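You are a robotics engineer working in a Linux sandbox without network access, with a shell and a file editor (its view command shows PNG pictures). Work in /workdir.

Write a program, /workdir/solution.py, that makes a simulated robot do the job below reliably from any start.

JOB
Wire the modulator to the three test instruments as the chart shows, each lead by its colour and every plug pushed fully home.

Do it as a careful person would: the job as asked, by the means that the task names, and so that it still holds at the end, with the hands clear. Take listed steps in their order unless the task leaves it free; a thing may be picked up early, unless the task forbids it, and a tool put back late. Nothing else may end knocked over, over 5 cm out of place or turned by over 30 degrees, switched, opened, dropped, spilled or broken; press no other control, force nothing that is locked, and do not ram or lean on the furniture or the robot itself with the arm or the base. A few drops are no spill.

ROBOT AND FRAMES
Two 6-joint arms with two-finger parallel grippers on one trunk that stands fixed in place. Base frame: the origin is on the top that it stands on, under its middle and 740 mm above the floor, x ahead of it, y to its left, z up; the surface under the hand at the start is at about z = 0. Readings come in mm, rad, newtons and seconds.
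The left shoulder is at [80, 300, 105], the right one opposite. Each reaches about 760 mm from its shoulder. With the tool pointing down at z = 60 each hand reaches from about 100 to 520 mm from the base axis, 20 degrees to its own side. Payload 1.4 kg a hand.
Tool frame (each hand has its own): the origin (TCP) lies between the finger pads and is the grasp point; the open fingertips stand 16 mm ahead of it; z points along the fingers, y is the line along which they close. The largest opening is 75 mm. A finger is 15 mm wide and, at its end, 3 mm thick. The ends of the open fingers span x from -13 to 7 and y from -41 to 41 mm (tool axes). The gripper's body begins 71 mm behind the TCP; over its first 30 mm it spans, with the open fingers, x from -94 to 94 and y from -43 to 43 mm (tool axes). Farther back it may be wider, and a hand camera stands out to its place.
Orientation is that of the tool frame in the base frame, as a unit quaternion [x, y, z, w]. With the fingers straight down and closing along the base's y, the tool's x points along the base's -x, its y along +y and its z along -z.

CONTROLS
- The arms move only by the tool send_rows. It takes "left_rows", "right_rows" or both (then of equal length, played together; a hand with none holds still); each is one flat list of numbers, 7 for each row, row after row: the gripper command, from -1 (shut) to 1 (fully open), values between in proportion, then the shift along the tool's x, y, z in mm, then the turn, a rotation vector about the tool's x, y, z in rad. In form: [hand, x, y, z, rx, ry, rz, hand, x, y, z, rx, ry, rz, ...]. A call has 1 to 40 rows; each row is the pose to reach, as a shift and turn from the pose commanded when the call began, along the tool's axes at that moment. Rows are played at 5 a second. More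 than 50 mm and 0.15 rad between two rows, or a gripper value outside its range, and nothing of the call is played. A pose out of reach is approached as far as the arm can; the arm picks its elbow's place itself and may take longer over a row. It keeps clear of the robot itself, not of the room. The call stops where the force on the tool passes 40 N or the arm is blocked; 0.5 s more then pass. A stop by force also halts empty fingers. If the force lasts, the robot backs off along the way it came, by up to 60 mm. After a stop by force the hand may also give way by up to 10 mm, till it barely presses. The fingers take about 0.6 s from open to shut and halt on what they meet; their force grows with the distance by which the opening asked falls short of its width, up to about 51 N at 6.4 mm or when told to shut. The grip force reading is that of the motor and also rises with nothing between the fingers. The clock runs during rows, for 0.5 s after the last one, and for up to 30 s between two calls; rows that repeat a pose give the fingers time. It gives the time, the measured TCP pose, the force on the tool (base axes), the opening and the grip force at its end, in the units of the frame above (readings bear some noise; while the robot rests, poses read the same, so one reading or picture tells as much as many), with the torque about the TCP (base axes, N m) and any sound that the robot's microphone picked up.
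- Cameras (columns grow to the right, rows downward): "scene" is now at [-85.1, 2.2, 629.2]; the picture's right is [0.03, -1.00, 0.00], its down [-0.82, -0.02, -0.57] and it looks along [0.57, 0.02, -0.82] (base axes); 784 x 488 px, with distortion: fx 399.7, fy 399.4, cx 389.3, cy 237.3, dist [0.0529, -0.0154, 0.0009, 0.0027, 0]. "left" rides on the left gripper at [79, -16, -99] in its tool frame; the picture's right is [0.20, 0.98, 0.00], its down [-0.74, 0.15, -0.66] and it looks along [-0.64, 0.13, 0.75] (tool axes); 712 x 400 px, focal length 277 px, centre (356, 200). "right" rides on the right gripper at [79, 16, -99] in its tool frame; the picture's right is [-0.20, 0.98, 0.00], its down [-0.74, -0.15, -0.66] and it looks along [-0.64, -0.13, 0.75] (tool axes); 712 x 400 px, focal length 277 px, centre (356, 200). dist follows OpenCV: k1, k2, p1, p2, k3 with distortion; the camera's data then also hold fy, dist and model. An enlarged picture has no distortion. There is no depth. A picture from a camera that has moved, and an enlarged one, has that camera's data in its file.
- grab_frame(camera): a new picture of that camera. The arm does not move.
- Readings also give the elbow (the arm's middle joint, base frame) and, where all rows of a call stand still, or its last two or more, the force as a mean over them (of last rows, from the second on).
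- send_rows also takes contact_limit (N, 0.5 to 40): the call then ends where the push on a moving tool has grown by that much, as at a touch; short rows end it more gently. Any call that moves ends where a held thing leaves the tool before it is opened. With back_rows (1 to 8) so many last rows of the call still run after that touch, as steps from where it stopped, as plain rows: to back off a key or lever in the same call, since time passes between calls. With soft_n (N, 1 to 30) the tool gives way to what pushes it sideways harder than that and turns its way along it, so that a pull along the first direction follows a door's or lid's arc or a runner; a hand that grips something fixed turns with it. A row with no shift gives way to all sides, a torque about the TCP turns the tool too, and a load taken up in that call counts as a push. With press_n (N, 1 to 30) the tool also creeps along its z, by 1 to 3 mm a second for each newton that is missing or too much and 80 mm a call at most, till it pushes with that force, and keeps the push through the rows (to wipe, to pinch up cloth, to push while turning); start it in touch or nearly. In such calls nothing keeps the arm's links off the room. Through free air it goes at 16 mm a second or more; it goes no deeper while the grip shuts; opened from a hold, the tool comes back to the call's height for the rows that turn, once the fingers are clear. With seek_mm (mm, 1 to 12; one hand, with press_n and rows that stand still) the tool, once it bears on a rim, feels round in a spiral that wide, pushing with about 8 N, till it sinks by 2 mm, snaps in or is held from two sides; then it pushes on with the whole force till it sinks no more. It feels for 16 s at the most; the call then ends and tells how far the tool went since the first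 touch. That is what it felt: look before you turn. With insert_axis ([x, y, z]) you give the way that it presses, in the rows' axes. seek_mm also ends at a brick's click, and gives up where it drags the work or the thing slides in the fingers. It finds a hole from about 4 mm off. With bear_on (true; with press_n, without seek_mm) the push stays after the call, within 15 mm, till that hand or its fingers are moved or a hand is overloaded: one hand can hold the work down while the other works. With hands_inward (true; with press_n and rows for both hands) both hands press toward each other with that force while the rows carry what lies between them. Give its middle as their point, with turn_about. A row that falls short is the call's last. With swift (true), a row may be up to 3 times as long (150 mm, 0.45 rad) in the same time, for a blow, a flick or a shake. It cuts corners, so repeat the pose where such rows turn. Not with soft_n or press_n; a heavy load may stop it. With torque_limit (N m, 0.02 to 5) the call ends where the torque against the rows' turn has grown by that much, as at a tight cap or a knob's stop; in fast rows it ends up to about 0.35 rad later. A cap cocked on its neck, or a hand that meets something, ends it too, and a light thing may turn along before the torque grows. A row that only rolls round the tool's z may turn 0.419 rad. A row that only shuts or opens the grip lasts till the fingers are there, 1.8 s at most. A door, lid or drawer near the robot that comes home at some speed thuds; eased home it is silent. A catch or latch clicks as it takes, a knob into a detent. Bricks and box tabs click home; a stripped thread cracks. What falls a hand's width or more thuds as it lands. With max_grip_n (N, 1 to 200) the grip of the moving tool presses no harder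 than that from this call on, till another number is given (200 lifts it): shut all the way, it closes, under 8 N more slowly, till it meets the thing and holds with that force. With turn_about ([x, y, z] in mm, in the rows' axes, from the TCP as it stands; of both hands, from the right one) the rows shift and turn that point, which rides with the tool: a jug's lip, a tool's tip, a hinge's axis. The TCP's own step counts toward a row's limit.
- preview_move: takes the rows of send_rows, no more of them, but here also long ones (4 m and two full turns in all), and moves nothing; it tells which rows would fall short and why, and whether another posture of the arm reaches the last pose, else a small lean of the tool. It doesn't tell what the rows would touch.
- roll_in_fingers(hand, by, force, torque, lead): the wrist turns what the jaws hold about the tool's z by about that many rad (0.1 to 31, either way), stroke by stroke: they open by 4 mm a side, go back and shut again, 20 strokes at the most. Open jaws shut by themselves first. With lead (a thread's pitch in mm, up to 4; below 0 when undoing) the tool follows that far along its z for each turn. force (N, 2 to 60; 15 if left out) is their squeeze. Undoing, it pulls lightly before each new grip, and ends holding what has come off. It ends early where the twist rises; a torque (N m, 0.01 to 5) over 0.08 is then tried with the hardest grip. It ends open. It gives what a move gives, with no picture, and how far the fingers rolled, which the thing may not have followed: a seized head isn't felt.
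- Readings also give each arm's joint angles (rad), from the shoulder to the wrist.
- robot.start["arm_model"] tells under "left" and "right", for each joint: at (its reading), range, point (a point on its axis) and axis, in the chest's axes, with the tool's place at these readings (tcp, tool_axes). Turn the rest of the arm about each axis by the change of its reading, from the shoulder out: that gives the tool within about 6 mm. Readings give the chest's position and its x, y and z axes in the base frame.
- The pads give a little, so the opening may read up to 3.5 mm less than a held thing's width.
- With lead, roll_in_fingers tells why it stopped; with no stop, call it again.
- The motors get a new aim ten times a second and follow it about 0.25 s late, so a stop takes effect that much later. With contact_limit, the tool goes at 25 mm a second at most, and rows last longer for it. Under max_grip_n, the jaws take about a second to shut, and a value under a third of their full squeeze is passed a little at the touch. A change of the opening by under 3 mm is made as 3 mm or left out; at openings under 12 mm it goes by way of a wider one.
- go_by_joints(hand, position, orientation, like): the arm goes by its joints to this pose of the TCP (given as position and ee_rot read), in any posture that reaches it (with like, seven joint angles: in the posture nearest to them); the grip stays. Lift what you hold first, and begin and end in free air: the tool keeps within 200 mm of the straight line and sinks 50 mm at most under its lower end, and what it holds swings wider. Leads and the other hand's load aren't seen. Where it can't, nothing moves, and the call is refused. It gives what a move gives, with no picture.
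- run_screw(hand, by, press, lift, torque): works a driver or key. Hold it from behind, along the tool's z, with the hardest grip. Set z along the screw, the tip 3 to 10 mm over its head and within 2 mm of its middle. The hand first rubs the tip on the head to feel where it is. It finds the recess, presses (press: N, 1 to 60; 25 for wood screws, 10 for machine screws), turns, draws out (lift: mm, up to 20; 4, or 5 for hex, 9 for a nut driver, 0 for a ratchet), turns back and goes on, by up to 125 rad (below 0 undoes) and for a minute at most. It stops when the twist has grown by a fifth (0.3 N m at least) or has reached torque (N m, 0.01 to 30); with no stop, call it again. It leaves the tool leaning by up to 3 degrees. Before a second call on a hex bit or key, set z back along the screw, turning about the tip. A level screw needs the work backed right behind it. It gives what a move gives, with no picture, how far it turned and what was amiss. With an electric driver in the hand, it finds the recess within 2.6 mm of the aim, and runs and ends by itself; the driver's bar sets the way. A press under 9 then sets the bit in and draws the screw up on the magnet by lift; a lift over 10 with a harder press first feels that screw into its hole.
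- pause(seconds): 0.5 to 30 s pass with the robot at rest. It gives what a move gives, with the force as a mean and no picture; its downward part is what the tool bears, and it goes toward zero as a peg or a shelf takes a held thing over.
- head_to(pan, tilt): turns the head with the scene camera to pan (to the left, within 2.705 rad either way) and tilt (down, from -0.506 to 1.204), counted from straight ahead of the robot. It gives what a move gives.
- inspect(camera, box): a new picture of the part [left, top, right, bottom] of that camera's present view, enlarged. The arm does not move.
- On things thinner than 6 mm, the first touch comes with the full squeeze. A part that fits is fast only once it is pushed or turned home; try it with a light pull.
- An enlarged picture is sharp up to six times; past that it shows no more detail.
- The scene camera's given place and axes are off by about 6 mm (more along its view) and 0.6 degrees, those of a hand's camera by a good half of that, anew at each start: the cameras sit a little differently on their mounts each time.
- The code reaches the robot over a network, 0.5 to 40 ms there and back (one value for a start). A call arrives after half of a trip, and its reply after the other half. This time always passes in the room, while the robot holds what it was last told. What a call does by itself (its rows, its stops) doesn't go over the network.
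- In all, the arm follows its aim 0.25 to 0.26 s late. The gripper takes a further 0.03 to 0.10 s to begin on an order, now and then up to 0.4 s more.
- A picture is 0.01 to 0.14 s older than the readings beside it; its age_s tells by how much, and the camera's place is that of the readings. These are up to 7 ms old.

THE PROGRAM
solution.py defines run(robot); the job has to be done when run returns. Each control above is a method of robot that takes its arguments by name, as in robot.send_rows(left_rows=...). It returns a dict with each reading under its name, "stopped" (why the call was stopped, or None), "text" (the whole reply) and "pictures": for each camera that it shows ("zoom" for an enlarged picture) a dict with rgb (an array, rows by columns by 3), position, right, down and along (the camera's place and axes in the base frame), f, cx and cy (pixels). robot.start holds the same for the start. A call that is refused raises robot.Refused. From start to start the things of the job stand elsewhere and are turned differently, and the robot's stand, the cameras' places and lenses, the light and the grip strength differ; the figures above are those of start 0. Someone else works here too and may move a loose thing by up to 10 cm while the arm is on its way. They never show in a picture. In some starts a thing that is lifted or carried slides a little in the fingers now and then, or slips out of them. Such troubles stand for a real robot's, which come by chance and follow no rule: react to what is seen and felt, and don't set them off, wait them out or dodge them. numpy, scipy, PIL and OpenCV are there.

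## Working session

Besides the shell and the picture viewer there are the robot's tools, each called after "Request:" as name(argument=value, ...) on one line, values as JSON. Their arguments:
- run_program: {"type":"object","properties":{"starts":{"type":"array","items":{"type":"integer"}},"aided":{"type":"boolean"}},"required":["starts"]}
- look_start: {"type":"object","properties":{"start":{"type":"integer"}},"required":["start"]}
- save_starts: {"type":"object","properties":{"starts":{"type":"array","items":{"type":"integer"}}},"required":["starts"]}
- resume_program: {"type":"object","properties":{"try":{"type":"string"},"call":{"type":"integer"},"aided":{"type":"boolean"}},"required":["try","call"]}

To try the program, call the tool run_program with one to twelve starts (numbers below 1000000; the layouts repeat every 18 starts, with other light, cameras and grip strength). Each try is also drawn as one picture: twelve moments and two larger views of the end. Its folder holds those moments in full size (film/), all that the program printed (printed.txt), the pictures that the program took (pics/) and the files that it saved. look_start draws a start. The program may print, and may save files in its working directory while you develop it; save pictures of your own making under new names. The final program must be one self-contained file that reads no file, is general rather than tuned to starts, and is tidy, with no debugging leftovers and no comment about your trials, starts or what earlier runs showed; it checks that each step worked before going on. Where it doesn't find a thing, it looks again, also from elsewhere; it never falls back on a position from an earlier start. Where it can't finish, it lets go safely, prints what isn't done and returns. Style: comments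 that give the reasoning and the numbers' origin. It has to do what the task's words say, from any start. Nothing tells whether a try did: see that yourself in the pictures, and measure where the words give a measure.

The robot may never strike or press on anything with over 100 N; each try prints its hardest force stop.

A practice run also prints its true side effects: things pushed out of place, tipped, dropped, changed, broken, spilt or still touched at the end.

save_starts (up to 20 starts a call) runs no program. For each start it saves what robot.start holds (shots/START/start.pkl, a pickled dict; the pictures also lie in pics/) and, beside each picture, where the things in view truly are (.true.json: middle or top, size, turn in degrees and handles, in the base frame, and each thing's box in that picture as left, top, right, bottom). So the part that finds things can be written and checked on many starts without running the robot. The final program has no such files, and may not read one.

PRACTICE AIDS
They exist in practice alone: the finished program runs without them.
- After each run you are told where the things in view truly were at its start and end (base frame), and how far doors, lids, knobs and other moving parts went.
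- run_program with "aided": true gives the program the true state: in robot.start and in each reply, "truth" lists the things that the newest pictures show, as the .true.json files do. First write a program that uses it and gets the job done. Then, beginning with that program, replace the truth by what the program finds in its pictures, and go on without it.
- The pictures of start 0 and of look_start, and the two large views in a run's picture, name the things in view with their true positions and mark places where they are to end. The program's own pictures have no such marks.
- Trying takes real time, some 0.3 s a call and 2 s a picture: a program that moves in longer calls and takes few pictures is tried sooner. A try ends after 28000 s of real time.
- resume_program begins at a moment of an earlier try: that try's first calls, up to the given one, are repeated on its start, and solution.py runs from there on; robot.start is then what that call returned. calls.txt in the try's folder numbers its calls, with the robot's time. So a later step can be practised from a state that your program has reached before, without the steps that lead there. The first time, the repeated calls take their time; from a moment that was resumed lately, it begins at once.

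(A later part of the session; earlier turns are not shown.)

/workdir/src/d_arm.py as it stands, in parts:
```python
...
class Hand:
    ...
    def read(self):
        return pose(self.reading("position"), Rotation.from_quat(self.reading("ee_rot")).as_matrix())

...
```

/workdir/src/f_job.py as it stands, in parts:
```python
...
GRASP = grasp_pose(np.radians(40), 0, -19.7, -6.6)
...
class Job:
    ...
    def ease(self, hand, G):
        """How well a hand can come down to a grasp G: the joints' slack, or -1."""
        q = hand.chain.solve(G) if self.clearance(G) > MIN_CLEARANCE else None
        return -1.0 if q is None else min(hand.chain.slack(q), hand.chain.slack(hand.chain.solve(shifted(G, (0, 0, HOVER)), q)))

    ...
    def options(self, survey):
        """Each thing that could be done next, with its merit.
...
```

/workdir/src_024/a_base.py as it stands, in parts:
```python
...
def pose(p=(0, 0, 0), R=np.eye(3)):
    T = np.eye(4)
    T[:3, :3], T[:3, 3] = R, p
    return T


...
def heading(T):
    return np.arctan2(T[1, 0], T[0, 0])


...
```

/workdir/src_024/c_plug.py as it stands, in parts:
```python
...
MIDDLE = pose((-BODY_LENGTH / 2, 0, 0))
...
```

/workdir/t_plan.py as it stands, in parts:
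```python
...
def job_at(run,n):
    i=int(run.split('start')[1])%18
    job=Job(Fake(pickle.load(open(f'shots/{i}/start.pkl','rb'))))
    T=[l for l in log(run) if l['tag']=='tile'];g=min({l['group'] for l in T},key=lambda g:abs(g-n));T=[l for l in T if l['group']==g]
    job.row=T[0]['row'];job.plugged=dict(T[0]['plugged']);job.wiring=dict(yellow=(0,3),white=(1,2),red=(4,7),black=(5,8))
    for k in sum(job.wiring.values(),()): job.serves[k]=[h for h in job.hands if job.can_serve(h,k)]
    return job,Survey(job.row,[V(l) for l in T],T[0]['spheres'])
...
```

```bash
cd /workdir && cat src/b_row.py src/c_plug.py src/x_dev.py src/x_devtools.py src/z_run.py; cat t_plan.py t_lib.py t_p7.py t_top.py mv.sh brief.sh ed.py
```

```text
# ---------------------------------------------------------------- the instruments

# The four fronts lie in one plane. Row frame: origin on the mat under the middle of that plane,
# x into the instruments, y to the left. The sizes were measured from pictures of the fronts.
SOCKET_Y = np.array([261, 205, 124, 82, 40, -2, -74, -124, -205, -261], float)
SOCKET_Z = 40.0
RING_RADIUS = 9.17
# Light front plates (1) and the receiver's dark display (-1): left, right, bottom, top.
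PLATES = [(291, 171, 21, 77, 1), (-48, -150, 21, 77, 1), (-174, -292, 21, 93, 1), (-188, -278, 70, 88, -1)]
MODULATOR_BAND = (141, -19, 21)
# Each case: left, right, height (the modulator's with the part on its top).
CASES = [(294, 168, 82), (150, -28, 68), (-44, -154, 82), (-170, -296, 98)]
CASE_DEPTH = 110
# What else the hands keep out of: near, far, right, left, height. Another job's tray, part holder and
# charger stand to the left of the instruments, and a wall ends the bench on the right.
BESIDE = [(-108, 0, 384, 505, 30), (-215, -125, 435, 525, 55), (-300, 300, 550, 900, 300), (-600, 600, -900, -540, 900)]


def row_outline():
    points = []
    for y in SOCKET_Y:
        for a in np.linspace(0, 2 * np.pi, 24, endpoint=False):
            points.append((y + RING_RADIUS * np.cos(a), SOCKET_Z + RING_RADIUS * np.sin(a), np.cos(a), np.sin(a)))
    for left, right, bottom, top, light in PLATES:
        for y in np.linspace(left - 5, right + 5, 24):
            points += [(y, bottom, 0, light), (y, top, 0, -light)]
        for z in np.arange(bottom + 4, top - 3, 4.5):
            points += [(left, z, -light, 0), (right, z, light, 0)]
    points += [(y, MODULATOR_BAND[2], 0, 1) for y in np.linspace(*MODULATOR_BAND[:2], 24)]
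    points = np.array(points)
    P, bright = np.insert(points[:, :2], 0, 0, 1), np.insert(points[:, 2:], 0, 0, 1)
    return P, np.cross(bright, (1, 0, 0)), bright


ROW_OUTLINE = row_outline()


def fit_row(view, guesses, prior, sigma, pivot, reach):
    """The row's pose in the camera, how many of its outline points bear that out, and how many are in view."""
    image = brightness(view)
    fits = [fit_outline(view, image, lambda _: ROW_OUTLINE, C, C if prior is None else prior, sigma,
                        (9, 6, 4, 3, 2, 1.5, 1.5), 0.03, pivot)
            for C in best_shifts(view, image, lambda _: ROW_OUTLINE, guesses, reach)[:4]]
    return max(((C, good.sum(), seen.sum()) for C, good, seen in fits), key=lambda fit: fit[1])


def track_row(view, C, pivot):
    """The row's pose in a hand's camera, looked for ever more widely round C, or None.

    A fit that has caught on the wrong edges has up to 0.66 of its points borne out, mostly under 0.4;
    the true one has 0.53 to 0.96. The widest search allows for the 6 degrees by which an arm may be off.
    """
    fits = []
    for roll, yaws, depths, reach, enough in ((0, (0,), (0,), 16, 0.7), (0.05, (-0.025, 0, 0.025), (-5, 0, 5), 24, 0.5),
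                                              (0.11, np.arange(-0.09, 0.1, 0.03), (-12, 0, 12), 50, 0.42)):
        guesses = [C @ pose(pivot + (x, 0, 0), turn((a, 0, b))) @ pose(-pivot)
                   for x, a, b in grid(depths, np.arange(-roll, roll + 0.01, 0.0167), yaws)]
        fits.append(fit_row(view, guesses, C, (0.05,) * 3 + (10,) * 3, pivot, reach))
        found, good, seen = max(fits, key=lambda fit: fit[1])
        if good > max(enough * seen, 90):
            return found
    return None


def locate_row(view):
    """The row's pose in the base frame from a whole scene picture, or None."""
    guesses = [inv(view.T) @ flat_pose(x, y, 0, yaw) for x in range(250, 560, 60)
               for y in range(-240, 241, 80) for yaw in np.radians(np.arange(-10, 11, 2.5))]
    C, good, _ = fit_row(view, guesses, None, (0.015, 0.015, 0.05, 10, 10, 10), (0, 0, SOCKET_Z), 20)
    if good < 0.55 * len(ROW_OUTLINE[0]):
        return None
    # One picture tells distance poorly, so the row is slid along the line of sight until it stands on the mat.
    T = view.T @ C
    eye, middle = view.T[:3, 3], apply(T, (0, 0, SOCKET_Z))
    middle = eye + (middle - eye) * (SOCKET_Z - eye[2]) / (middle[2] - eye[2])
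    along = T[:3, 1] - (middle - eye) * T[2, 1] / (middle[2] - eye[2])
    return flat_pose(middle[0], middle[1], 0, np.arctan2(-along[0], along[1]))


# ---------------------------------------------------------------- the fingers

FINGER_REAR, FINGER_END = 6.85, 16.0      # tool x of the edge that faces the camera, tool z of the tips


def finger_thickness(z):
    return 2.36 + 0.18 * (FINGER_END - z)


def finger_outline(width):
    """Outline of both fingertips as the hand's camera sees it (tool frame; measured from pictures)."""
    rows = []
    for side in (1, -1):
        for d in np.linspace(2, 18, 12):
            rows.append([(FINGER_REAR, side * (width / 2 + finger_thickness(FINGER_END - d)), FINGER_END - d), (0, side * 0.18, -1), (0, side, 0)])
        for d in np.linspace(3, 24, 12):
            rows.append([(-6.6 - 0.77 * d, side * width / 2, FINGER_END - d), (-0.77, 0, -1), (0, -side, 0)])
        for y in (0.8, 1.2, 1.6, 2.0):
            rows.append([(FINGER_REAR, side * (width / 2 + y), FINGER_END), (0, 1, 0), (0, 0, 1)])
    return tuple(np.array(rows, float).transpose(1, 0, 2))


def fit_mount(view, mount, width):
    """The camera's pose in the tool frame from the open fingertips, whose distance gives the depth."""
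    image = np.log(blur(view.rgb.max(2), 0.7) + 10)
    outline = finger_outline(width)
    guesses = [pose((0, 0, dz)) @ inv(mount) for dz in range(-16, 17, 2)]
    fits = [fit_outline(view, image, lambda _: outline, C, inv(mount), (1e-4,) * 3 + (8,) * 3, (5, 3, 2, 1.5), 0.02)
            for C in best_shifts(view, image, lambda _: outline, guesses, 50)[:3]]
    C, good, _ = max(fits, key=lambda fit: fit[1].sum())
    return inv(C), good.mean()


# ---------------------------------------------------------------- the plugs

# Plug frame: origin in the middle of the body's front face, x along the pin, z up. All four kinds have
# the same body, a box with faceted round edges, and differ in the pin (sizes measured from pictures).
BODY_LENGTH, BODY_HALF, BODY_ROUNDING = 28.0, 7.0, 3.0
PIN_LENGTH = {"yellow": 14.0, "white": 14.0, "red": 9.0, "black": 9.0}
MIDDLE = pose((-BODY_LENGTH / 2, 0, 0))


def body_vertices():
    facets = unit(np.array(list(product((0, 1), repeat=3))[1:], float))
    corner = np.array([BODY_LENGTH / 2, BODY_HALF, BODY_HALF]) + BODY_ROUNDING * (facets - 1)
    return apply(MIDDLE, np.concatenate([corner * signs for signs in product((1, -1), repeat=3)]))


BODY = body_vertices()


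def plug_outline(C, count=120):
    """Evenly spread points on the body's silhouette at pose C in the camera."""
    Q = apply(C, BODY)
    xy = (1000 * Q[:, :2] / Q[:, 2:]).astype(np.float32)
    hull = cv2.convexHull(xy, returnPoints=False)[:, 0]
    hull = np.r_[hull, hull[0]]
    marks = np.r_[0, np.cumsum(np.linalg.norm(np.diff(xy[hull], axis=0), axis=1))]
    s = (np.arange(count) + 0.5) / count * marks[-1]
    k = np.searchsorted(marks, s) - 1
    a, b = BODY[hull[k]], BODY[hull[k + 1]]
    P = a + (b - a) * ((s - marks[k]) / (marks[k + 1] - marks[k]))[:, None]
    return P, unit(b - a), unit(MIDDLE[:3, 3] - P)


def held_outline(C, mount):
    """The part of a held plug's silhouette that the finger on the camera's side does not hide."""
    outline = plug_outline(C)
    P = apply(mount @ C, outline[0])
    x, y, z = (P + np.arange(2.0, 50)[:, None, None] * unit(mount[:3, 3] - P)).transpose(2, 0, 1)
    into_finger = y * np.sign(mount[1, 3]) - BODY_HALF + 0.5
    hidden = (into_finger > 0) & (into_finger < finger_thickness(z)) & (x < FINGER_REAR + 1) & (z < FINGER_END + 1)
    return tuple(part[~hidden.any(0)] for part in outline)


def about_middle(P, shift=(0, 0, 0), angles=(0, 0, 0)):
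    return P @ MIDDLE @ pose(shift, Rotation.from_euler("xyz", angles).as_matrix()) @ inv(MIDDLE)


def laid_flat(P):
    return flat_pose(*(P @ MIDDLE)[:3, 3], heading(P)) @ inv(MIDDLE)


def fit_plug(view, guesses, prior, sigma, reach, outline_at=plug_outline):
    """Possible poses of the plug in the camera, best first, each with the share of its outline that lies on edges.

    The glossy sides mirror the mat, so the silhouette is told by its sharpness and not by its colour.
    """
    image = np.log(blur(view.rgb, 0.7) + 10)
    fits = [fit_outline(view, image, outline_at, C, prior, sigma, (7, 5, 3, 2, 2), 0.012, MIDDLE[:3, 3])
            for C in best_shifts(view, image, outline_at, guesses, reach)[:8]]
    return sorted(((C, good.mean()) for C, good, _ in fits), key=lambda fit: -fit[1])

def wrap(owner,name,after=None,before=None):
    get=(lambda:owner[name]) if isinstance(owner,dict) else (lambda:getattr(owner,name))
    f=get()
    def g(*a,**k):
        if before: before(*a,**k)
        r=f(*a,**k)
        if after: after(r,*a,**k)
        return r
    if isinstance(owner,dict): owner[name]=g
    else: setattr(owner,name,g)
import time
D={}
def keep(tag,view,**kw):
    LOG.append(dict(tag=tag,png=cv2.imencode('.png',view.rgb.astype(np.uint8))[1],f=view.f,centre=view.centre,T=view.T,dist=view.dist,n=D['robot'].n,**kw))
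def tell(h,tag=''):
    extra=[l[:90] for l in h.readings['text'].split('\n') if not l.startswith(('left_','right_','chest','head','t:','left joints','right joints','stops so'))]
    I=D.get('ins')
    print('    ',tag,show(inv(I.S)@h.tool()@I.tip) if I else show(h.tool()),'F',h.reading('contact_force'),'#',D['robot'].n,*extra)
def a_fit(r,view,guesses,prior,sigma,reach,outline_at=None):
    keep('held' if outline_at else 'find',view,C=r[0][0],fits=r,prior=prior,share=r[0][1],name=D.get('colour'),mount=D['hand'].mount)
    print('  ','held' if outline_at else 'find',show(inv(prior)@r[0][0]),round(r[0][1],2),'#',D['robot'].n)
wrap(globals(),'fit_plug',a_fit)
wrap(globals(),'fit_mount',lambda r,v,m,w:(print('mount',r[0][:3,3],round(r[1],2)),keep('mount',v,mount=m)))
wrap(globals(),'read_chart',lambda r,v,row:(print('chart',r,show(row)),keep('chart',v,row=row)))
def b_make(s,move):
    D.update(hand=move.hand,colour=move.plug.colour,ins=None)
    print('== move'+'CORD'*move.by_cord+'TOW'*(move.draws and not move.by_cord),move.plug.colour,round(move.plug.clarity,2),move.hand.name,show(move.plug.pose@MIDDLE),'->',move.socket if move.spot is None else show(move.spot@MIDDLE)+' grasp '+show(move.grasp),'#',D['robot'].n,'t',s.readings['t'])
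    if len(s.failures)>=D['cap']: raise Setback('dev cap')
wrap(Job,'make',before=b_make)
wrap(Job,'pick',lambda r,s,move:print('   picked',show(inv(move.plug.pose@MIDDLE)@r@MIDDLE),move.hand.reading('grip_width'),move.hand.reading('contact_force')))
wrap(Job,'measure_held',lambda r,s,hand:print('   measured',*((show(GRASP@r),True) if r is not None else ('NONE',))))
wrap(Insertion,'run',lambda r,s:(tell(s.hand,f'INSERTED {r}'),D.update(ins=None)),lambda s:D.update(ins=s))
wrap(Job,'sight',lambda r,s,hand:tell(hand,'sight' if r else 'SIGHT FAILED'))
wrap(Job,'prepare',lambda r,s:print('serves',{k:''.join(h.name[0] for h in v) for k,v in s.serves.items()},[np.r_[np.degrees(h.offsets[:6]),h.offsets[6:]] for h in s.hands],'t',s.readings['t']))
wrap(Insertion,'push',lambda r,s:tell(s.hand,f'pushed {r}'))
wrap(Insertion,'comes_away',lambda r,s:tell(s.hand,f'comes away {r}'))
wrap(Hand,'wind_up',before=lambda h,*a:tell(h,'push') if D.get('ins') else None)
wrap(Hand,'touch_down',lambda r,h,T:tell(h,'touched'))
wrap(Hand,'grip',before=lambda h,o,*a:tell(h,'open') if o>0 else None)
def a_survey(r,s,row,views,spheres):
    for v in views: keep('tile',v,row=row,spheres=spheres,group=D['robot'].n,plugged=dict(D['job'].plugged),q=[h.joints() for h in D['job'].hands])
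wrap(Survey,'__init__',a_survey)
wrap(Job,'loose_plugs',lambda r,s,sv:print('loose',*[f"{p.colour[0]}{(p.pose@MIDDLE)[:2,3].round()}/{np.degrees(heading(p.pose)):.0f}/{p.clarity:.2f}" for p in r],'#',D['robot'].n))
wrap(Job,'best_move',lambda r,s,sv:print('  cpu',round(time.process_time()-D['t0'],1),'#',D['robot'].n),lambda s,sv:D.update(t0=time.process_time()))
def run(robot):
    import sys;out=sys.stdout;sys.stdout=open('out.txt','w',1)
    robot=D['robot']=Proxy(robot);job=D['job']=Job(robot);D['cap']=5
    try:
        try: job.work()
        except (Setback,robot.Refused) as e: print('Stopping',e);job.let_go()
        job.report()
    except Exception:
        import traceback;open('crash.txt','w').write(traceback.format_exc());print('CRASH')
    finally: print('END plugged',job.plugged,'t',job.readings['t']);dump();sys.stdout=out;print(len(job.plugged),len(job.failures))


import pickle
np.set_printoptions(suppress=True, precision=1, linewidth=200)
LOG = []
def things(r):
    t = r.get('truth', [])
    return t if isinstance(t, list) else t['things']
def keep(tag, view, **kw):
    LOG.append(dict(tag=tag, rgb=view.rgb.astype(np.uint8), f=view.f, centre=view.centre, T=view.T, dist=view.dist, **kw))
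def dump():
    pickle.dump(LOG, open('log.pkl', 'wb'))
def show(T):
    return f"{T[:3,3]} {np.degrees(Rotation.from_matrix(T[:3,:3]).as_euler('xyz'))}"
class Proxy:
    def __init__(s, robot):
        s.r = robot; s.start = robot.start; s.Refused = robot.Refused; s.n = 0; s.f = open('replies.txt', 'w'); s.last = robot.start
    def __getattr__(s, name):
        def call(**kw):
            s.n += 1
            r = getattr(s.r, name)(**kw)
            short = {k: ((len(v) // 7, np.round(v[-7:], 2).tolist()) if k.endswith('_rows') and isinstance(v, list) else v) for k, v in kw.items()}
            side = 'right' if 'left_rows' in kw else 'left' if 'right_rows' in kw else 'xxxx'
            lines = [l for l in r['text'].split('\n') if not l.startswith(('chest', 'head', side, 'left joints', 'right joints')) and 'elbow:' not in l]
            s.f.write(f"#{s.n} {name} {short} :: {' | '.join(lines)}\n"); s.f.flush(); s.last = r
            return r
        return call


def run(robot):
    job = Job(robot)
    try:
        job.work()
    except (Setback, robot.Refused) as trouble:
        print(f"Stopping: {trouble}")
        job.let_go()
    job.report()
# offline planning test on a logged survey
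import sys,time
exec(open('t_lib.py').read())
class Fake:
    class Refused(Exception): pass
    def __init__(s,start): s.start=start
    def preview_move(s,**k): return {'text':'ok'}
def job_at(run,n):
    i=int(run.split('start')[1])%18
    job=Job(Fake(pickle.load(open(f'shots/{i}/start.pkl','rb'))))
    T=[l for l in log(run) if l['tag']=='tile'];g=min({l['group'] for l in T},key=lambda g:abs(g-n));T=[l for l in T if l['group']==g]
    job.row=T[0]['row'];job.plugged=dict(T[0]['plugged']);job.wiring=dict(yellow=(0,3),white=(1,2),red=(4,7),black=(5,8))
    for k in sum(job.wiring.values(),()): job.serves[k]=[h for h in job.hands if job.can_serve(h,k)]
    return job,Survey(job.row,[V(l) for l in T],T[0]['spheres'])
if __name__=='__main__':
  for a in sys.argv[1:]:
    run,ns=a.split(':')
    for n in ns.split(','):
        job,sv=job_at(run,int(n));t=time.time();m=job.best_move(sv)
        print(run,n,round(time.time()-t,1),m and (m.plug.colour,show(m.plug.pose@MIDDLE),m.hand.name,m.socket,m.spot is not None and (show(m.spot@MIDDLE),show(m.grasp))))
exec(''.join(open(f).read() for f in sorted(__import__('glob').glob('src/[a-g]_*.py')))+open('src/x_devtools.py').read())
from mont import mont
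def V(l):
    rgb=cv2.imdecode(l['png'],1) if 'png' in l else l['rgb']
    return View(dict(rgb=rgb,f=l['f'][0],fy=l['f'][1],cx=l['centre'][0],cy=l['centre'][1],position=l['T'][:3,3],right=l['T'][:3,0],down=l['T'][:3,1],along=l['T'][:3,2],dist=l['dist']))
def log(run): return pickle.load(open(f'runs/{run}/log.pkl','rb'))
def draw(v,C,outline=None,gamma=.75):
    im=(255*(v.rgb/255)**gamma).astype(np.uint8);P=(outline or plug_outline(C))[0]
    for u in v.pixels(apply(C,P))-.5: cv2.circle(im,tuple((u.clip(-999,2000)*16).astype(int)),12,(0,255,255),-1,cv2.LINE_AA,4)
    return im
def pic(l):
    v=V(l)
    if l['tag']=='find': return draw(v,l['C'])[::-1,::-1]
    if l['tag']=='held': return draw(v,l['C'],held_outline(l['C'],l['mount']))[::-1,::-1]
    return v.rgb.astype(np.uint8)
# plan the first moves on start pictures (arms masked as they stand there)
import sys,time
args=sys.argv[1:];sys.argv=sys.argv[:1]
exec(open('t_plan.py').read())
ims=[]
for a in args:
    if ':' in a: job,sv=job_at(a.split(':')[0],int(a.split(':')[1]))
    else:
        st=pickle.load(open(f'shots/{a}/start.pkl','rb'));job=Job(Fake(st));v=View(st['pictures']['scene']);job.row=locate_row(v)
        job.wiring=dict(yellow=(0,3),white=(1,2),red=(4,7),black=(5,8))
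        for k in sum(job.wiring.values(),()): job.serves[k]=[h for h in job.hands if job.can_serve(h,k)]
        sv=Survey(job.row,[v],[(np.zeros(3),65)]+[(np.array([80,s*300,z]),60) for s in (1,-1) for z in (0,50,100,150)])
    im=(np.dstack([sv.shares['red']+sv.shares['yellow']+sv.shares['white'],sv.shares['yellow']+sv.shares['white']+.25*sv.seen,sv.shares['black']+sv.shares['white']]).clip(0,1)*200).astype(np.uint8).copy()
    px=lambda z:(int(z.imag-AREA[0][1]),int(z.real-AREA[0][0]))
    t=time.time();out=[]
    for rep in range(2):
        m=job.best_move(sv)
        if not m: break
        out.append(f"{m.plug.colour[0]}{'C'*m.by_cord}{'T'*m.draws}{m.hand.name[0]}{m.socket if m.spot is None else ''}")
        a0=job.flat(m.plug.pose@MIDDLE)[0];b0=job.flat(m.spot@MIDDLE)[0] if m.spot is not None else -20+1j*SOCKET_Y[m.socket]
        cv2.arrowedLine(im,px(a0),px(b0),(0,255,255) if rep==0 else (255,0,255),2)
        if not m.draws: break
        job.made+=[m,m]
    print(a,round(time.time()-t,1),*out,end=' | ')
    im=im[::-1,::-1][:370].copy();cv2.putText(im,a,(5,360),0,1.2,(255,255,0),2);ims.append(im)
mont('pics/m.png',ims,3,.5)
import sys
args=sys.argv[1:];sys.argv=sys.argv[:1]
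exec(open('t_lib.py').read())
ims=[]
for a in args:
    run,ns=a.split(':');L=[l for l in log(run) if l['tag']=='tile']
    for n in (ns.split(',') if ns else sorted({l['group'] for l in L})):
        g=min({l['group'] for l in L},key=lambda g:abs(g-int(n)));T=[l for l in L if l['group']==g]
        X,Y=np.meshgrid(np.arange(10,-350,-1.),np.arange(420,-440,-1.),indexing='ij');P=apply(T[0]['row'],np.stack([X,Y,0*X+7],-1))
        rgb=np.zeros(P.shape,np.float32)
        for l in T:
            v=V(l);m=v.inside(v.project(P),2);rgb[m]=v.sample(v.rgb,P)[m]
        im=rgb.astype(np.uint8);cv2.putText(im,f'{run} {g}',(5,350),0,.8,(255,255,0),2);ims.append(im)
mont('pics/m.png',ims,3,.55)
#!/bin/bash
# one line per run: the moves
for r in "$@"; do echo -n "$r: "; grep "^== move\|^The .*: \|^Parking\|^Stopping\|INSERTED False\|SIGHT FAILED\|^While" runs/$r/out.txt | python3 -c "
import sys,re
o=[]
for l in sys.stdin:
    if l.startswith('=='):
        v=[float(x) for x in re.findall(r'-?\d+\.?\d*',l)];w=l.split()
        s=w[1][4:5]+w[2][0]+w[4][0].upper()+f'({v[1]:.0f},{v[2]:.0f},{v[6]:.0f})'
        s+=str(int(v[7])) if re.search(r'-> \d #',l) else f'>({v[7]:.0f},{v[8]:.0f},{v[12]:.0f})'
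        o.append(s+'#'+re.search(r'# (\d+)',l)[1])
    else: o.append('!'+' '.join(l.split())[:60 if l[0]!=' ' else 14]+'!')
print(*o)"; done
#!/bin/bash
# short log of a run: moves, failures, odd measures
for r in "$@"; do echo "##### $r"; grep -v "^     \(sight\|push \|open\|INSERTED True\|pushed True\)\|^mount\|^chart\|^serves\|lead is in\|^END\|^  cpu [0-2]\.\|   held" runs/$r/out.txt | python3 -c "
import sys,re
last=''
for l in sys.stdin:
    l=re.sub(r' +',' ',l.strip()).replace('[ ','[').replace('. ',' ').replace('.]',']').replace(' ]',']')
    if l.startswith('find'):
        if float(l.split(']')[2].split()[0])>.6: continue
    if l.startswith('measured') and l.endswith('True'):
        v=[abs(float(x)) for x in re.findall(r'-?\d+\.?\d*',l)]
        if max(v[:3])<4.5 and max(v[3:])<5: continue
    if l.startswith('picked'):
        v=[abs(float(x)) for x in re.findall(r'-?\d+\.?\d*',l)]
        if max(v[:3])<12 and 12.4<v[6]<13.3 and max(v[7:])<8: continue
    if l.startswith('loose'):
        it=l.split('#')[0];items=re.findall(r'\w\[.*?\]/\S+',it)
        def key(i): 
            v=[float(x) for x in re.findall(r'-?\d+\.?\d*',i)];return i[0],v
        old=[key(i) for i in last] if last else []
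        new=[i for i in items if not any(o[0]==i[0] and max(abs(a-b) for a,b in zip(o[1][:3],key(i)[1][:3]))<6 for o in old)]
        last=items
        if not new: continue
        l=f'loose({len(items)}) '+' '.join(new)+' #'+l.split('#')[1]
    l=re.sub(r'\[0 0 (-?[\d.]+)\]',r'\1°',l);l=l.replace(' 7]',']').replace('== move','==')
    print(l[:170])
"; done
def sub(f,a,b):
    s=open(f).read(); assert s.count(a)==1,(f,a,s.count(a)); open(f,'w').write(s.replace(a,b))
def cut(f,a,b,new):
    s=open(f).read(); assert s.count(a)==1,(f,a,s.count(a)); i=s.index(a); j=s.index(b,i+1); open(f,'w').write(s[:i]+new+s[j:])
J='src/f_job.py'
```

```bash
cd /workdir && sed -n 303,335p src/f_job.py; ./mv.sh 025_start9 025_start4 025_start12 025_start3
```

```text
    def handles(self, survey, colour, partner, cord, unseen, pinned):
        """Where a lead can be taken to draw its plug out: index along the cord, the piece, and whether that is cord."""
        if partner:
            yield len(cord) + 5, partner, False
        # From a socket the cord hangs in the air for some 130 mm.
        end = (CORD_LENGTH - unseen - 130) / STEP if len(self.open_sockets(colour)) == 1 else np.inf
        for i in range(int(pinned / STEP) + (7 if pinned else 2), int(min(len(cord) - 2, end)), 3):
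            piece = Plug(colour, self.lying(cord[i], cord[i - 2] - cord[i + 2]), 1.0)
            if survey.crowding(colour, piece.pose, -BODY_LENGTH / 2) < 0.03:
                yield i, piece, True

    def pull(self, survey, colour, plug, partner):
        """A move that draws a plug into the open, by its cord or by the lead's other plug; or None."""
        cord, unseen = self.cord(survey, colour, plug, partner)
        if len(cord) < 5 or sum(move.draws and move.plug.colour == colour for move in self.made) >= 6:
            return None
        pinned, (other, fixed) = self.pinned(survey, colour, cord, unseen), self.other_end(colour, partner)
        start = cord[0] + (cord[0] - cord[2]) / (2 * STEP) * (unseen + 26)      # the plug's middle
        goals = grid(range(-290, -60, 20), range(-460, 361, 20)) @ (1, 1j)
        goals = goals[(goals.real + self.row[0, 3] > 180) & (survey.at(survey.open, on_mat(goals, BODY_HALF)) > 25)]
        # Other leads' plugs stand out in this, and their cords count half.
        clutter, choices = blur(survey.others(colour), 7), []
        for i, piece, by_cord in self.handles(survey, colour, partner, cord, unseen, pinned):
            place, way = self.flat(piece.pose @ MIDDLE)
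            # Links of 50 mm stand for the cord's stiffness.
            chains = towed(np.r_[place, cord[:max(0, i - 5):10][::-1], start], goals)
            ends, links, travel = chains[:, -1], np.exp(1j * np.angle(chains[:, 1] - goals)), np.abs(goals - place)
            ways = links if by_cord else 0.3 - links      # a plug is turned a little towards the fronts
            # Some 200 mm of cord is lifted and laid down again. What is behind the fingers is pushed ahead or folded up.
            behind = by_cord * (CORD_LENGTH - unseen - STEP * i + 26)
            lifted = np.linspace(goals - links * min(behind, 100), chains[:, :5][:, -1], 60)
            costs = (self.remoteness(ends) + 1.5 * np.maximum(0, ends.imag - self.border(colour))
025_start9: TrR(252,-163,-68)>(208,-442,-80)#71 TbR(183,-227,-71)>(188,-442,-71)#109 yL(315,162,60)0#124 wR(106,-148,-69)>(169,-156,-54)#178 TwR(170,-155,-53)>(268,-342,-49)#227 wR(272,-342,-53)>(268,-257,-72)#251 wR(274,-256,-53)>(289,-207,-54)#281 wL(290,-207,-38)>(189,-206,-54)#302 wR(195,-203,-48)>(289,-207,-54)#338 wL(293,-206,-53)>(268,-257,-72)#359 wR(277,-251,-71)>(188,-256,-90)#392 wR(192,-255,-90)>(268,-257,-72)#425 wR(272,-254,-70)>(188,-256,-90)#458 wR(192,-254,-90)>(268,-257,-72)#491 wR(274,-254,-68)>(188,-256,-90)#524 wR(192,-253,-90)>(268,-257,-72)#557 wR(274,-254,-68)>(188,-256,-90)#590 wR(192,-252,-90)>(268,-257,-72)#623 wR(275,-254,-68)>(188,-256,-90)#656 wR(192,-254,-88)>(268,-257,-72)#689 wR(274,-254,-68)>(188,-256,-90)#722 wR(192,-256,-90)>(268,-257,-72)#755 wR(272,-254,-68)>(188,-256,-90)#788 wR(192,-255,-90)>(268,-257,-72)#821 wR(273,-254,-68)>(188,-256,-90)#854 wR(192,-254,-89)>(268,-257,-72)#887 wR(274,-254,-68)>(188,-256,-90)#920 wR(192,-254,-89)>(268,-257,-72)#953 wR(273,-254,-68)>(188,-256,-90)#986 wR(192,-253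,-90)>(268,-257,-72)#1019 wR(272,-255,-68)>(188,-256,-90)#1052 wR(192,-253,-89)>(268,-257,-72)#1085
025_start4: TrR(344,-349,-78)>(308,-484,-80)#59 TbR(222,-217,-74)>(208,-483,-76)#91 yL(363,259,71)0#106 wL(182,312,63)>(231,252,54)#160 wL(234,256,53)1#178 wL(112,-156,-90)2#224 !INSERTED False! CyL(311,-66,-75)>(270,16,-65)#291 CyL(282,-29,-63)>(250,37,-62)#311 TrR(300,-400,-72)>(288,-464,-72)#334 CyL(235,15,-44)>(190,77,-52)#353 CyL(140,204,-125)>(192,277,-123)#371 CyR(156,196,-73)>(191,257,-102)#391 CyL(172,227,-80)>(191,257,-107)#407 yR(167,149,-76)>(231,102,-54)#438 yL(232,100,-54)3#452 TrR(265,-292,-66)>(288,-384,-60)#509 TrR(290,-384,-60)>(308,-464,-58)#532 CbR(225,-218,81)>(208,-323,81)#549 rR(248,-4,73)4#570 TbL(246,-123,63)>(272,276,70)#625 bL(272,282,71)>(211,252,72)#655 bR(248,-196,-78)>(209,-198,-90)#688 bL(208,260,82)>(171,252,90)#719 bR(204,-202,-90)>(169,-248,-90)#749 bR(176,220,77)5#764 rR(289,-387,-72)7#797 bR(168,-297,-42)>(229,-273,-36)#846 bR(225,-272,-31)>(288,-299,-18)#871 bR(283,-297,-18)8#885
025_start12: TrR(290,-218,-54)>(218,-535,-84)#51 TbR(180,-258,-62)>(278,-496,-54)#82 wR(122,45,81)1#97 yR(310,67,66)3#154 yR(263,-390,-82)>(283,-276,-73)#203 yR(301,-316,-81)>(263,-276,-73)#225 yR(272,-311,-96)>(243,-276,-91)#259 yR(247,-303,-114)>(244,-226,-91)#289 wR(188,-260,-84)>(283,-276,-73)#323 wR(289,-271,-69)2#337 yR(242,-248,-128)>(164,-199,-91)#406 yL(162,-209,-141)0#420 !SIGHT FAILED [! rR(200,-67,79)4#461 bR(279,-485,-54)8#497 bR(187,-17,34)5#533 rR(226,-438,-78)7#568
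025_start3: TbR(250,-290,-64)>(288,-519,-64)#59 TrR(385,-271,-48)>(328,-519,-82)#76 wR(396,-216,-64)>(289,-229,-72)#94 yR(397,102,71)>(370,146,72)#115 yR(390,-322,-80)>(368,-354,-54)#135 yR(377,102,82)>(350,146,72)#166 yR(367,-321,-82)>(209,-253,-108)#196 yL(360,154,82)>(270,171,90)#229 yL(275,170,92)>(230,172,108)#258 yL(211,-249,-113)3#273 wL(321,233,75)>(350,196,72)#334 wL(358,192,71)1#349 wR(294,-247,-55)2#387 yR(223,191,104)>(290,196,18)#434 yL(300,194,26)0#448 rR(348,-50,73)4#489 bR(245,-52,78)5#525 bR(276,-470,-77)8#561 rR(322,-438,-70)7#600
```

```bash
cd /workdir && grep "^serves\|^chart\|^loose" runs/025_start9/out.txt | head -16; sed -n '/^#385 /,/^#428 /p' runs/025_start9/replies.txt | grep preview | cut -c1-330 | head -20
```

```text
chart {'yellow': (0, 3), 'white': (1, 2), 'red': (4, 7), 'black': (5, 8)} [359.4  17.9   0. ] [ 0.   0.  -0.2]
serves {0: 'l', 3: 'lr', 1: 'l', 2: 'l', 4: 'lr', 7: 'lr', 5: 'lr', 8: 'r'} [array([-0. ,  0.6,  0.1,  0.2,  1.7,  0. ,  8.7, -2.9,  0.5]), array([ 0.1, -0.3, -0.7, -1.6,  0. , -1.4, -4. , -3.2, -4.7])] t 36.8
loose y[315. 163.]/58/1.00 y[ 290. -296.]/-72/0.97 w[ 105. -145.]/-68/0.81 w[165. 304.]/60/0.61 r[307. 289.]/67/0.99 r[ 252. -163.]/-68/0.94 b[ 183. -227.]/-70/0.92 b[ -8. 134.]/-173/0.84 # 49
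loose y[ 290. -296.]/-72/0.97 y[316. 162.]/60/0.95 w[ 106. -146.]/-68/0.81 w[165. 305.]/60/0.63 r[264.  24.]/82/0.97 r[ 211. -436.]/-78/0.84 b[ 183. -227.]/-71/0.93 b[ -8. 135.]/-175/0.83 # 90
loose y[ 289. -296.]/-71/0.96 y[315. 162.]/60/0.96 w[ 106. -148.]/-69/0.83 w[166. 307.]/60/0.73 r[264.  24.]/82/0.98 r[ 213. -436.]/-77/0.84 b[ 190. -436.]/-72/0.92 b[83. 15.]/107/0.51 # 122
loose y[ 264. -132.]/-71/0.97 w[ 106. -148.]/-69/0.83 w[163. 301.]/60/0.49 r[265.  27.]/72/0.96 r[ 213. -435.]/-79/0.83 b[ 190. -436.]/-71/0.92 b[83. 15.]/108/0.51 # 161
loose y[ 264. -132.]/-71/0.97 w[ 170. -155.]/-53/0.85 w[164. 298.]/67/0.80 r[265.  28.]/72/0.95 r[ 213. -435.]/-79/0.83 b[ 190. -436.]/-71/0.92 b[81. 17.]/106/0.78 # 191
loose y[ 264. -132.]/-71/0.97 w[ 272. -342.]/-53/0.94 w[172. 108.]/86/0.70 r[265.  27.]/72/0.97 r[ 213. -435.]/-79/0.83 b[ 190. -436.]/-71/0.92 b[81. 17.]/106/0.79 # 240
loose y[ 264. -132.]/-71/0.97 w[ 274. -256.]/-53/0.87 w[173. 167.]/60/0.86 r[265.  27.]/72/0.97 r[ 213. -435.]/-79/0.83 b[ 190. -436.]/-70/0.93 b[81. 17.]/105/0.78 # 264
loose y[ 264. -132.]/-71/0.98 w[ 290. -207.]/-38/0.92 w[174. 176.]/45/0.91 r[265.  27.]/73/0.98 r[ 213. -435.]/-79/0.83 b[ 190. -436.]/-71/0.93 b[81. 19.]/106/0.76 # 294
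loose y[ 265. -132.]/-71/0.97 w[181. 193.]/22/0.87 w[ 195. -203.]/-48/0.87 r[265.  27.]/73/0.97 r[ 213. -435.]/-79/0.83 b[ 190. -436.]/-71/0.92 b[80. 11.]/97/0.60 # 315
loose y[ 264. -132.]/-71/0.98 w[ 293. -206.]/-53/0.93 w[179. 195.]/41/0.84 r[265.  27.]/72/0.97 r[ 213. -435.]/-79/0.83 b[ 190. -436.]/-71/0.92 b[81. 15.]/92/0.59 # 351
loose y[ 264. -132.]/-71/0.98 w[177. 196.]/67/0.80 w[ 277. -251.]/-71/0.76 r[265.  27.]/72/0.96 r[ 213. -435.]/-79/0.83 b[ 190. -436.]/-71/0.92 b[81. 15.]/93/0.59 # 372
loose y[ 264. -132.]/-71/0.98 w[177. 203.]/67/0.87 w[ 192. -255.]/-90/0.80 r[265.  27.]/72/0.97 r[ 213. -435.]/-79/0.83 b[ 190. -436.]/-71/0.92 b[81. 15.]/92/0.59 # 405
loose y[ 264. -132.]/-71/0.98 w[ 272. -254.]/-70/0.80 w[177. 201.]/76/0.78 r[265.  27.]/72/0.96 r[ 213. -435.]/-79/0.83 b[ 190. -437.]/-71/0.93 b[81. 15.]/92/0.59 # 438
loose y[ 264. -132.]/-71/0.98 w[ 192. -254.]/-90/0.80 w[176. 206.]/75/0.76 r[265.  27.]/72/0.97 r[ 213. -435.]/-79/0.84 b[ 190. -436.]/-70/0.92 b[81. 15.]/92/0.58 # 471
#385 preview_move {'right_rows': (19, [-0.31, 322.75, 104.25, 125.76, 0.65, 0.75, 0.76])} :: every row is in reach
#386 preview_move {'right_rows': (19, [-0.31, 321.11, 96.79, 127.99, -1.36, 0.53, -1.75])} :: every row is in reach
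#387 preview_move {'right_rows': (19, [-0.31, 322.57, 103.13, 127.31, 0.56, 0.99, 0.85])} :: every row is in reach
#388 preview_move {'right_rows': (19, [-0.31, 322.4, 98.19, 127.79, -1.14, 0.66, -1.94])} :: every row is in reach
#389 preview_move {'left_rows': (19, [-0.31, 383.38, -567.33, 9.56, 1.18, 0.42, 0.98])} :: every row is in reach
#390 preview_move {'right_rows': (19, [-0.31, 322.32, 106.16, 124.71, 0.75, 0.41, 0.62])} :: every row is in reach
#391 preview_move {'left_rows': (19, [-0.31, 423.26, -548.43, -62.62, 1.48, 0.29, 1.12])} :: every row is in reach
#392 preview_move {'right_rows': (19, [-0.31, 361.97, 69.25, 58.11, 0.86, 0.68, 1.03])} :: every row is in reach
#406 preview_move {'right_rows': (19, [-0.31, 360.63, 64.27, 61.18, -1.15, 0.63, -1.49])} :: every row is in reach
#407 preview_move {'right_rows': (19, [-0.31, 360.09, 65.91, 61.9, -0.95, 0.8, -1.66])} :: every row is in reach
#408 preview_move {'left_rows': (19, [-0.31, 419.71, -554.38, -61.5, 1.43, 0.36, 1.19])} :: every row is in reach
#409 preview_move {'right_rows': (19, [-0.31, 361.9, 71.53, 61.42, 0.74, 0.91, 1.15])} :: every row is in reach
#410 preview_move {'right_rows': (19, [-0.31, 360.17, 64.07, 60.58, -1.39, 0.39, -1.23])} :: every row is in reach
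#411 preview_move {'right_rows': (19, [-0.31, 358.18, 59.84, 61.23, -1.15, 0.63, -1.49])} :: every row is in reach
#412 preview_move {'right_rows': (19, [-0.31, 359.38, 67.17, 61.52, 0.74, 0.91, 1.15])} :: every row is in reach
#413 preview_move {'right_rows': (19, [-0.31, 357.7, 61.37, 61.97, -0.95, 0.8, -1.66])} :: every row is in reach
#414 preview_move {'left_rows': (19, [-0.31, 418.45, -559.16, -63.51, 1.43, 0.36, 1.19])} :: every row is in reach
#415 preview_move {'right_rows': (19, [-0.31, 359.58, 68.84, 59.23, -1.14, 0.63, -1.49])} :: every row is in reach
#416 preview_move {'right_rows': (19, [-0.31, 360.93, 76.0, 59.43, 0.74, 0.91, 1.15])} :: every row is in reach
#417 preview_move {'right_rows': (19, [-0.31, 359.01, 70.59, 59.91, -0.95, 0.8, -1.66])} :: every row is in reach
```

```bash
cd /workdir && python3 t_top.py 025_start9:50,175,225,250,300,390 && echo ok
```

```text
ok
```

View /workdir/pics/m.png

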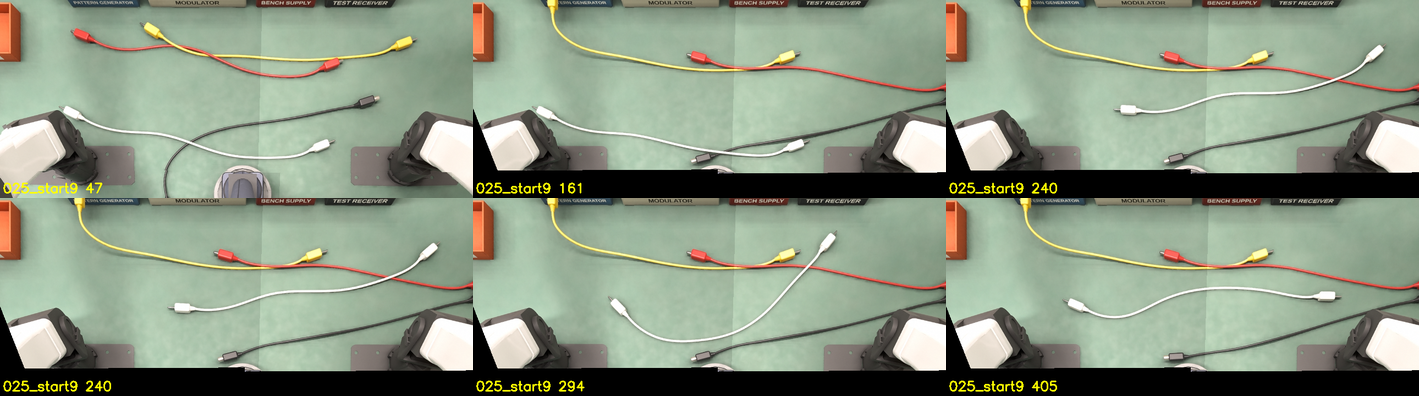

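```bash
cd /workdir && cat > t_o.py <<'E'
import sys
args=sys.argv[1:];sys.argv=sys.argv[:1]
exec(open('t_plan.py').read())
for a in args:
    run,ns=a.split(':')
    for n in ns.split(','):
        job,sv=job_at(run,int(n));print(run,n,job.plugged,{k:''.join(h.name[0] for h in v) for k,v in job.serves.items()})
        for m,o in sorted(job.options(sv),key=lambda o:-o[0])[:8]:
            print(f'  {m:.2f}',o.colour,o.plug and ((o.plug.pose@MIDDLE)[:2,3].round(),round(np.degrees(heading(o.plug.pose))),[round(job.ease(h,o.plug.pose@GRASP),2) for h in job.hands]),o.move and (o.move.hand.name,o.move.socket),'draws'*o.draws)
E
python3 t_o.py 025_start9:240,264,294,405,438
```

```text
025_start9 240 {0: 'yellow'} {0: 'l', 3: 'lr', 1: 'l', 2: 'l', 4: 'lr', 7: 'lr', 5: 'lr', 8: 'r'}
  -1.11 white (array([ 272., -342.]), -53, [-1.0, np.float64(0.38)]) None 
  -1.65 white (array([172., 108.]), 86, [-1.0, np.float64(0.9)]) None 
  -3.83 yellow (array([ 264., -132.]), -71, [np.float64(1.14), -1.0]) ('left', 3) 
  -4.93 yellow (array([ 264., -132.]), -71, [np.float64(1.14), -1.0]) None 
  -6.99 red (array([265.,  27.]), 72, [-1.0, np.float64(0.75)]) ('right', 4) 
  -7.24 black (array([81., 17.]), 106, [-1.0, np.float64(0.52)]) ('right', 5) 
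  -7.64 black (array([ 190., -436.]), -71, [-1.0, np.float64(0.23)]) ('right', 8) 
  -8.22 black (array([ 190., -436.]), -71, [-1.0, np.float64(0.23)]) None 
025_start9 264 {0: 'yellow'} {0: 'l', 3: 'lr', 1: 'l', 2: 'l', 4: 'lr', 7: 'lr', 5: 'lr', 8: 'r'}
  -1.10 white (array([ 274., -256.]), -53, [np.float64(0.88), np.float64(0.46)]) None 
  -1.51 white (array([ 274., -256.]), -53, [np.float64(0.88), np.float64(0.46)]) ('left', 2) 
  -1.62 white (array([173., 167.]), 60, [-1.0, np.float64(1.15)]) None 
  -2.40 white (array([ 274., -256.]), -53, [np.float64(0.88), np.float64(0.46)]) ('left', 1) 
  -3.85 yellow (array([ 264., -132.]), -71, [np.float64(1.14), -1.0]) ('left', 3) 
  -4.93 yellow (array([ 264., -132.]), -71, [np.float64(1.14), -1.0]) None 
  -6.99 red (array([265.,  27.]), 72, [-1.0, np.float64(0.75)]) ('right', 4) 
  -7.24 black (array([81., 17.]), 105, [-1.0, np.float64(0.52)]) ('right', 5) 
025_start9 294 {0: 'yellow'} {0: 'l', 3: 'lr', 1: 'l', 2: 'l', 4: 'lr', 7: 'lr', 5: 'lr', 8: 'r'}
  -1.00 white (array([ 290., -207.]), -38, [np.float64(0.91), np.float64(0.59)]) None 
  -1.14 white (array([ 290., -207.]), -38, [np.float64(0.91), np.float64(0.59)]) ('left', 2) 
  -1.60 white (array([174., 176.]), 45, [-1.0, np.float64(1.01)]) None 
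  -2.05 white (array([ 290., -207.]), -38, [np.float64(0.91), np.float64(0.59)]) ('left', 1) 
  -3.77 yellow (array([ 264., -132.]), -71, [np.float64(1.14), -1.0]) ('left', 3) 
  -4.93 yellow (array([ 264., -132.]), -71, [np.float64(1.14), -1.0]) None 
  -6.99 red (array([265.,  27.]), 73, [-1.0, np.float64(0.76)]) ('right', 4) 
  -7.25 black (array([81., 19.]), 106, [-1.0, np.float64(0.53)]) ('right', 5) 
025_start9 405 {0: 'yellow'} {0: 'l', 3: 'lr', 1: 'l', 2: 'l', 4: 'lr', 7: 'lr', 5: 'lr', 8: 'r'}
  -1.55 white (array([ 192., -255.]), -90, [np.float64(0.98), -1.0]) None 
  -1.61 white (array([177., 203.]), 67, [-1.0, np.float64(1.12)]) None 
  -2.07 white (array([ 192., -255.]), -90, [np.float64(0.98), -1.0]) ('left', 2) 
  -3.06 white (array([ 192., -255.]), -90, [np.float64(0.98), -1.0]) ('left', 1) 
  -3.85 yellow (array([ 264., -132.]), -71, [np.float64(1.14), -1.0]) ('left', 3) 
  -4.93 yellow (array([ 264., -132.]), -71, [np.float64(1.14), -1.0]) None 
  -6.19 red (array([265.,  27.]), 72, [-1.0, np.float64(0.75)]) ('right', 4) 
  -7.65 black (array([ 190., -436.]), -71, [-1.0, np.float64(0.23)]) ('right', 8) 
025_start9 438 {0: 'yellow'} {0: 'l', 3: 'lr', 1: 'l', 2: 'l', 4: 'lr', 7: 'lr', 5: 'lr', 8: 'r'}
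  -1.12 white (array([ 272., -254.]), -70, [np.float64(0.94), np.float64(0.15)]) None 
  -1.61 white (array([177., 201.]), 76, [-1.0, np.float64(1.14)]) None 
  -1.70 white (array([ 272., -254.]), -70, [np.float64(0.94), np.float64(0.15)]) ('left', 2) 
  -2.69 white (array([ 272., -254.]), -70, [np.float64(0.94), np.float64(0.15)]) ('left', 1) 
  -3.74 yellow (array([ 264., -132.]), -71, [np.float64(1.14), -1.0]) ('left', 3) 
  -4.93 yellow (array([ 264., -132.]), -71, [np.float64(1.14), -1.0]) None 
  -6.99 red (array([265.,  27.]), 72, [-1.0, np.float64(0.75)]) ('right', 4) 
  -7.66 black (array([ 190., -437.]), -71, [-1.0, np.float64(0.23)]) ('right', 8) 
```

```bash
cd /workdir && cp -r src src_025 && python3 t_top.py 025_start4:50,100,220,285,310,333,430,505,548,568,624,654 && python3 t_o.py 025_start4:285,548,624
```

```text
025_start4 285 {0: 'yellow', 1: 'white', 2: 'white'} {0: 'l', 3: 'lr', 1: 'l', 2: 'lr', 4: 'lr', 7: 'r', 5: 'lr', 8: 'r'}
  -3.53 yellow (array([ 350., -170.]), -65, [np.float64(1.06), np.float64(0.16)]) None draws
  -4.30 yellow (array([ 350., -170.]), -65, [np.float64(1.06), np.float64(0.16)]) ('left', 3) 
  -4.38 yellow (array([ 350., -170.]), -65, [np.float64(1.06), np.float64(0.16)]) ('right', 3) 
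  -5.73 yellow (array([ 350., -170.]), -65, [np.float64(1.06), np.float64(0.16)]) None 
  -5.94 red (array([358., -18.]), 79, [-1.0, np.float64(0.97)]) ('right', 4) 
  -7.46 red (array([358., -18.]), 79, [-1.0, np.float64(0.97)]) None 
  -8.32 black (array([ 207., -480.]), -74, [-1.0, np.float64(0.3)]) ('right', 8) 
  -8.56 black (array([256., -15.]), 69, [-1.0, np.float64(0.6)]) ('right', 8) 
025_start4 548 {0: 'yellow', 1: 'white', 2: 'white', 3: 'yellow'} {0: 'l', 3: 'lr', 1: 'l', 2: 'lr', 4: 'lr', 7: 'r', 5: 'lr', 8: 'r'}
  -0.81 black (array([264., -22.]), 60, [-1.0, np.float64(0.58)]) None draws
  -1.01 red (array([250.,  -3.]), 81, [-1.0, np.float64(0.67)]) ('right', 4) 
  -1.68 red (array([ 308., -465.]), -57, [-1.0, np.float64(0.48)]) None 
  -1.90 red (array([ 308., -465.]), -57, [-1.0, np.float64(0.48)]) ('right', 7) 
  -2.00 red (array([250.,  -3.]), 81, [-1.0, np.float64(0.67)]) None 
  -2.34 black (array([ 207., -483.]), -72, [-1.0, np.float64(0.29)]) None 
  -2.37 black (array([ 207., -483.]), -72, [-1.0, np.float64(0.29)]) ('right', 8) 
  -2.92 red (array([250.,  -3.]), 81, [-1.0, np.float64(0.67)]) ('right', 7) 
025_start4 624 {0: 'yellow', 1: 'white', 2: 'white', 3: 'yellow', 4: 'red'} {0: 'l', 3: 'lr', 1: 'l', 2: 'lr', 4: 'lr', 7: 'r', 5: 'lr', 8: 'r'}
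  -2.03 black (array([272., 282.]), 71, [np.float64(0.26), np.float64(0.77)]) None 
  -2.13 black (array([ 251., -186.]), -81, [np.float64(1.1), -1.0]) None 
  -2.28 black (array([272., 282.]), 71, [np.float64(0.26), np.float64(0.77)]) ('left', 5) 
  -2.42 black (array([272., 282.]), 71, [np.float64(0.26), np.float64(0.77)]) ('right', 5) 
  -3.00 black (array([ 251., -186.]), -81, [np.float64(1.1), -1.0]) ('left', 5) 
  -3.84 black (array([272., 282.]), 71, [np.float64(0.26), np.float64(0.77)]) ('right', 8) 
  -3.98 red (array([ 288., -386.]), -69, [-1.0, np.float64(0.5)]) ('right', 7) 
  -5.61 red (array([ 288., -386.]), -69, [-1.0, np.float64(0.5)]) None 
```

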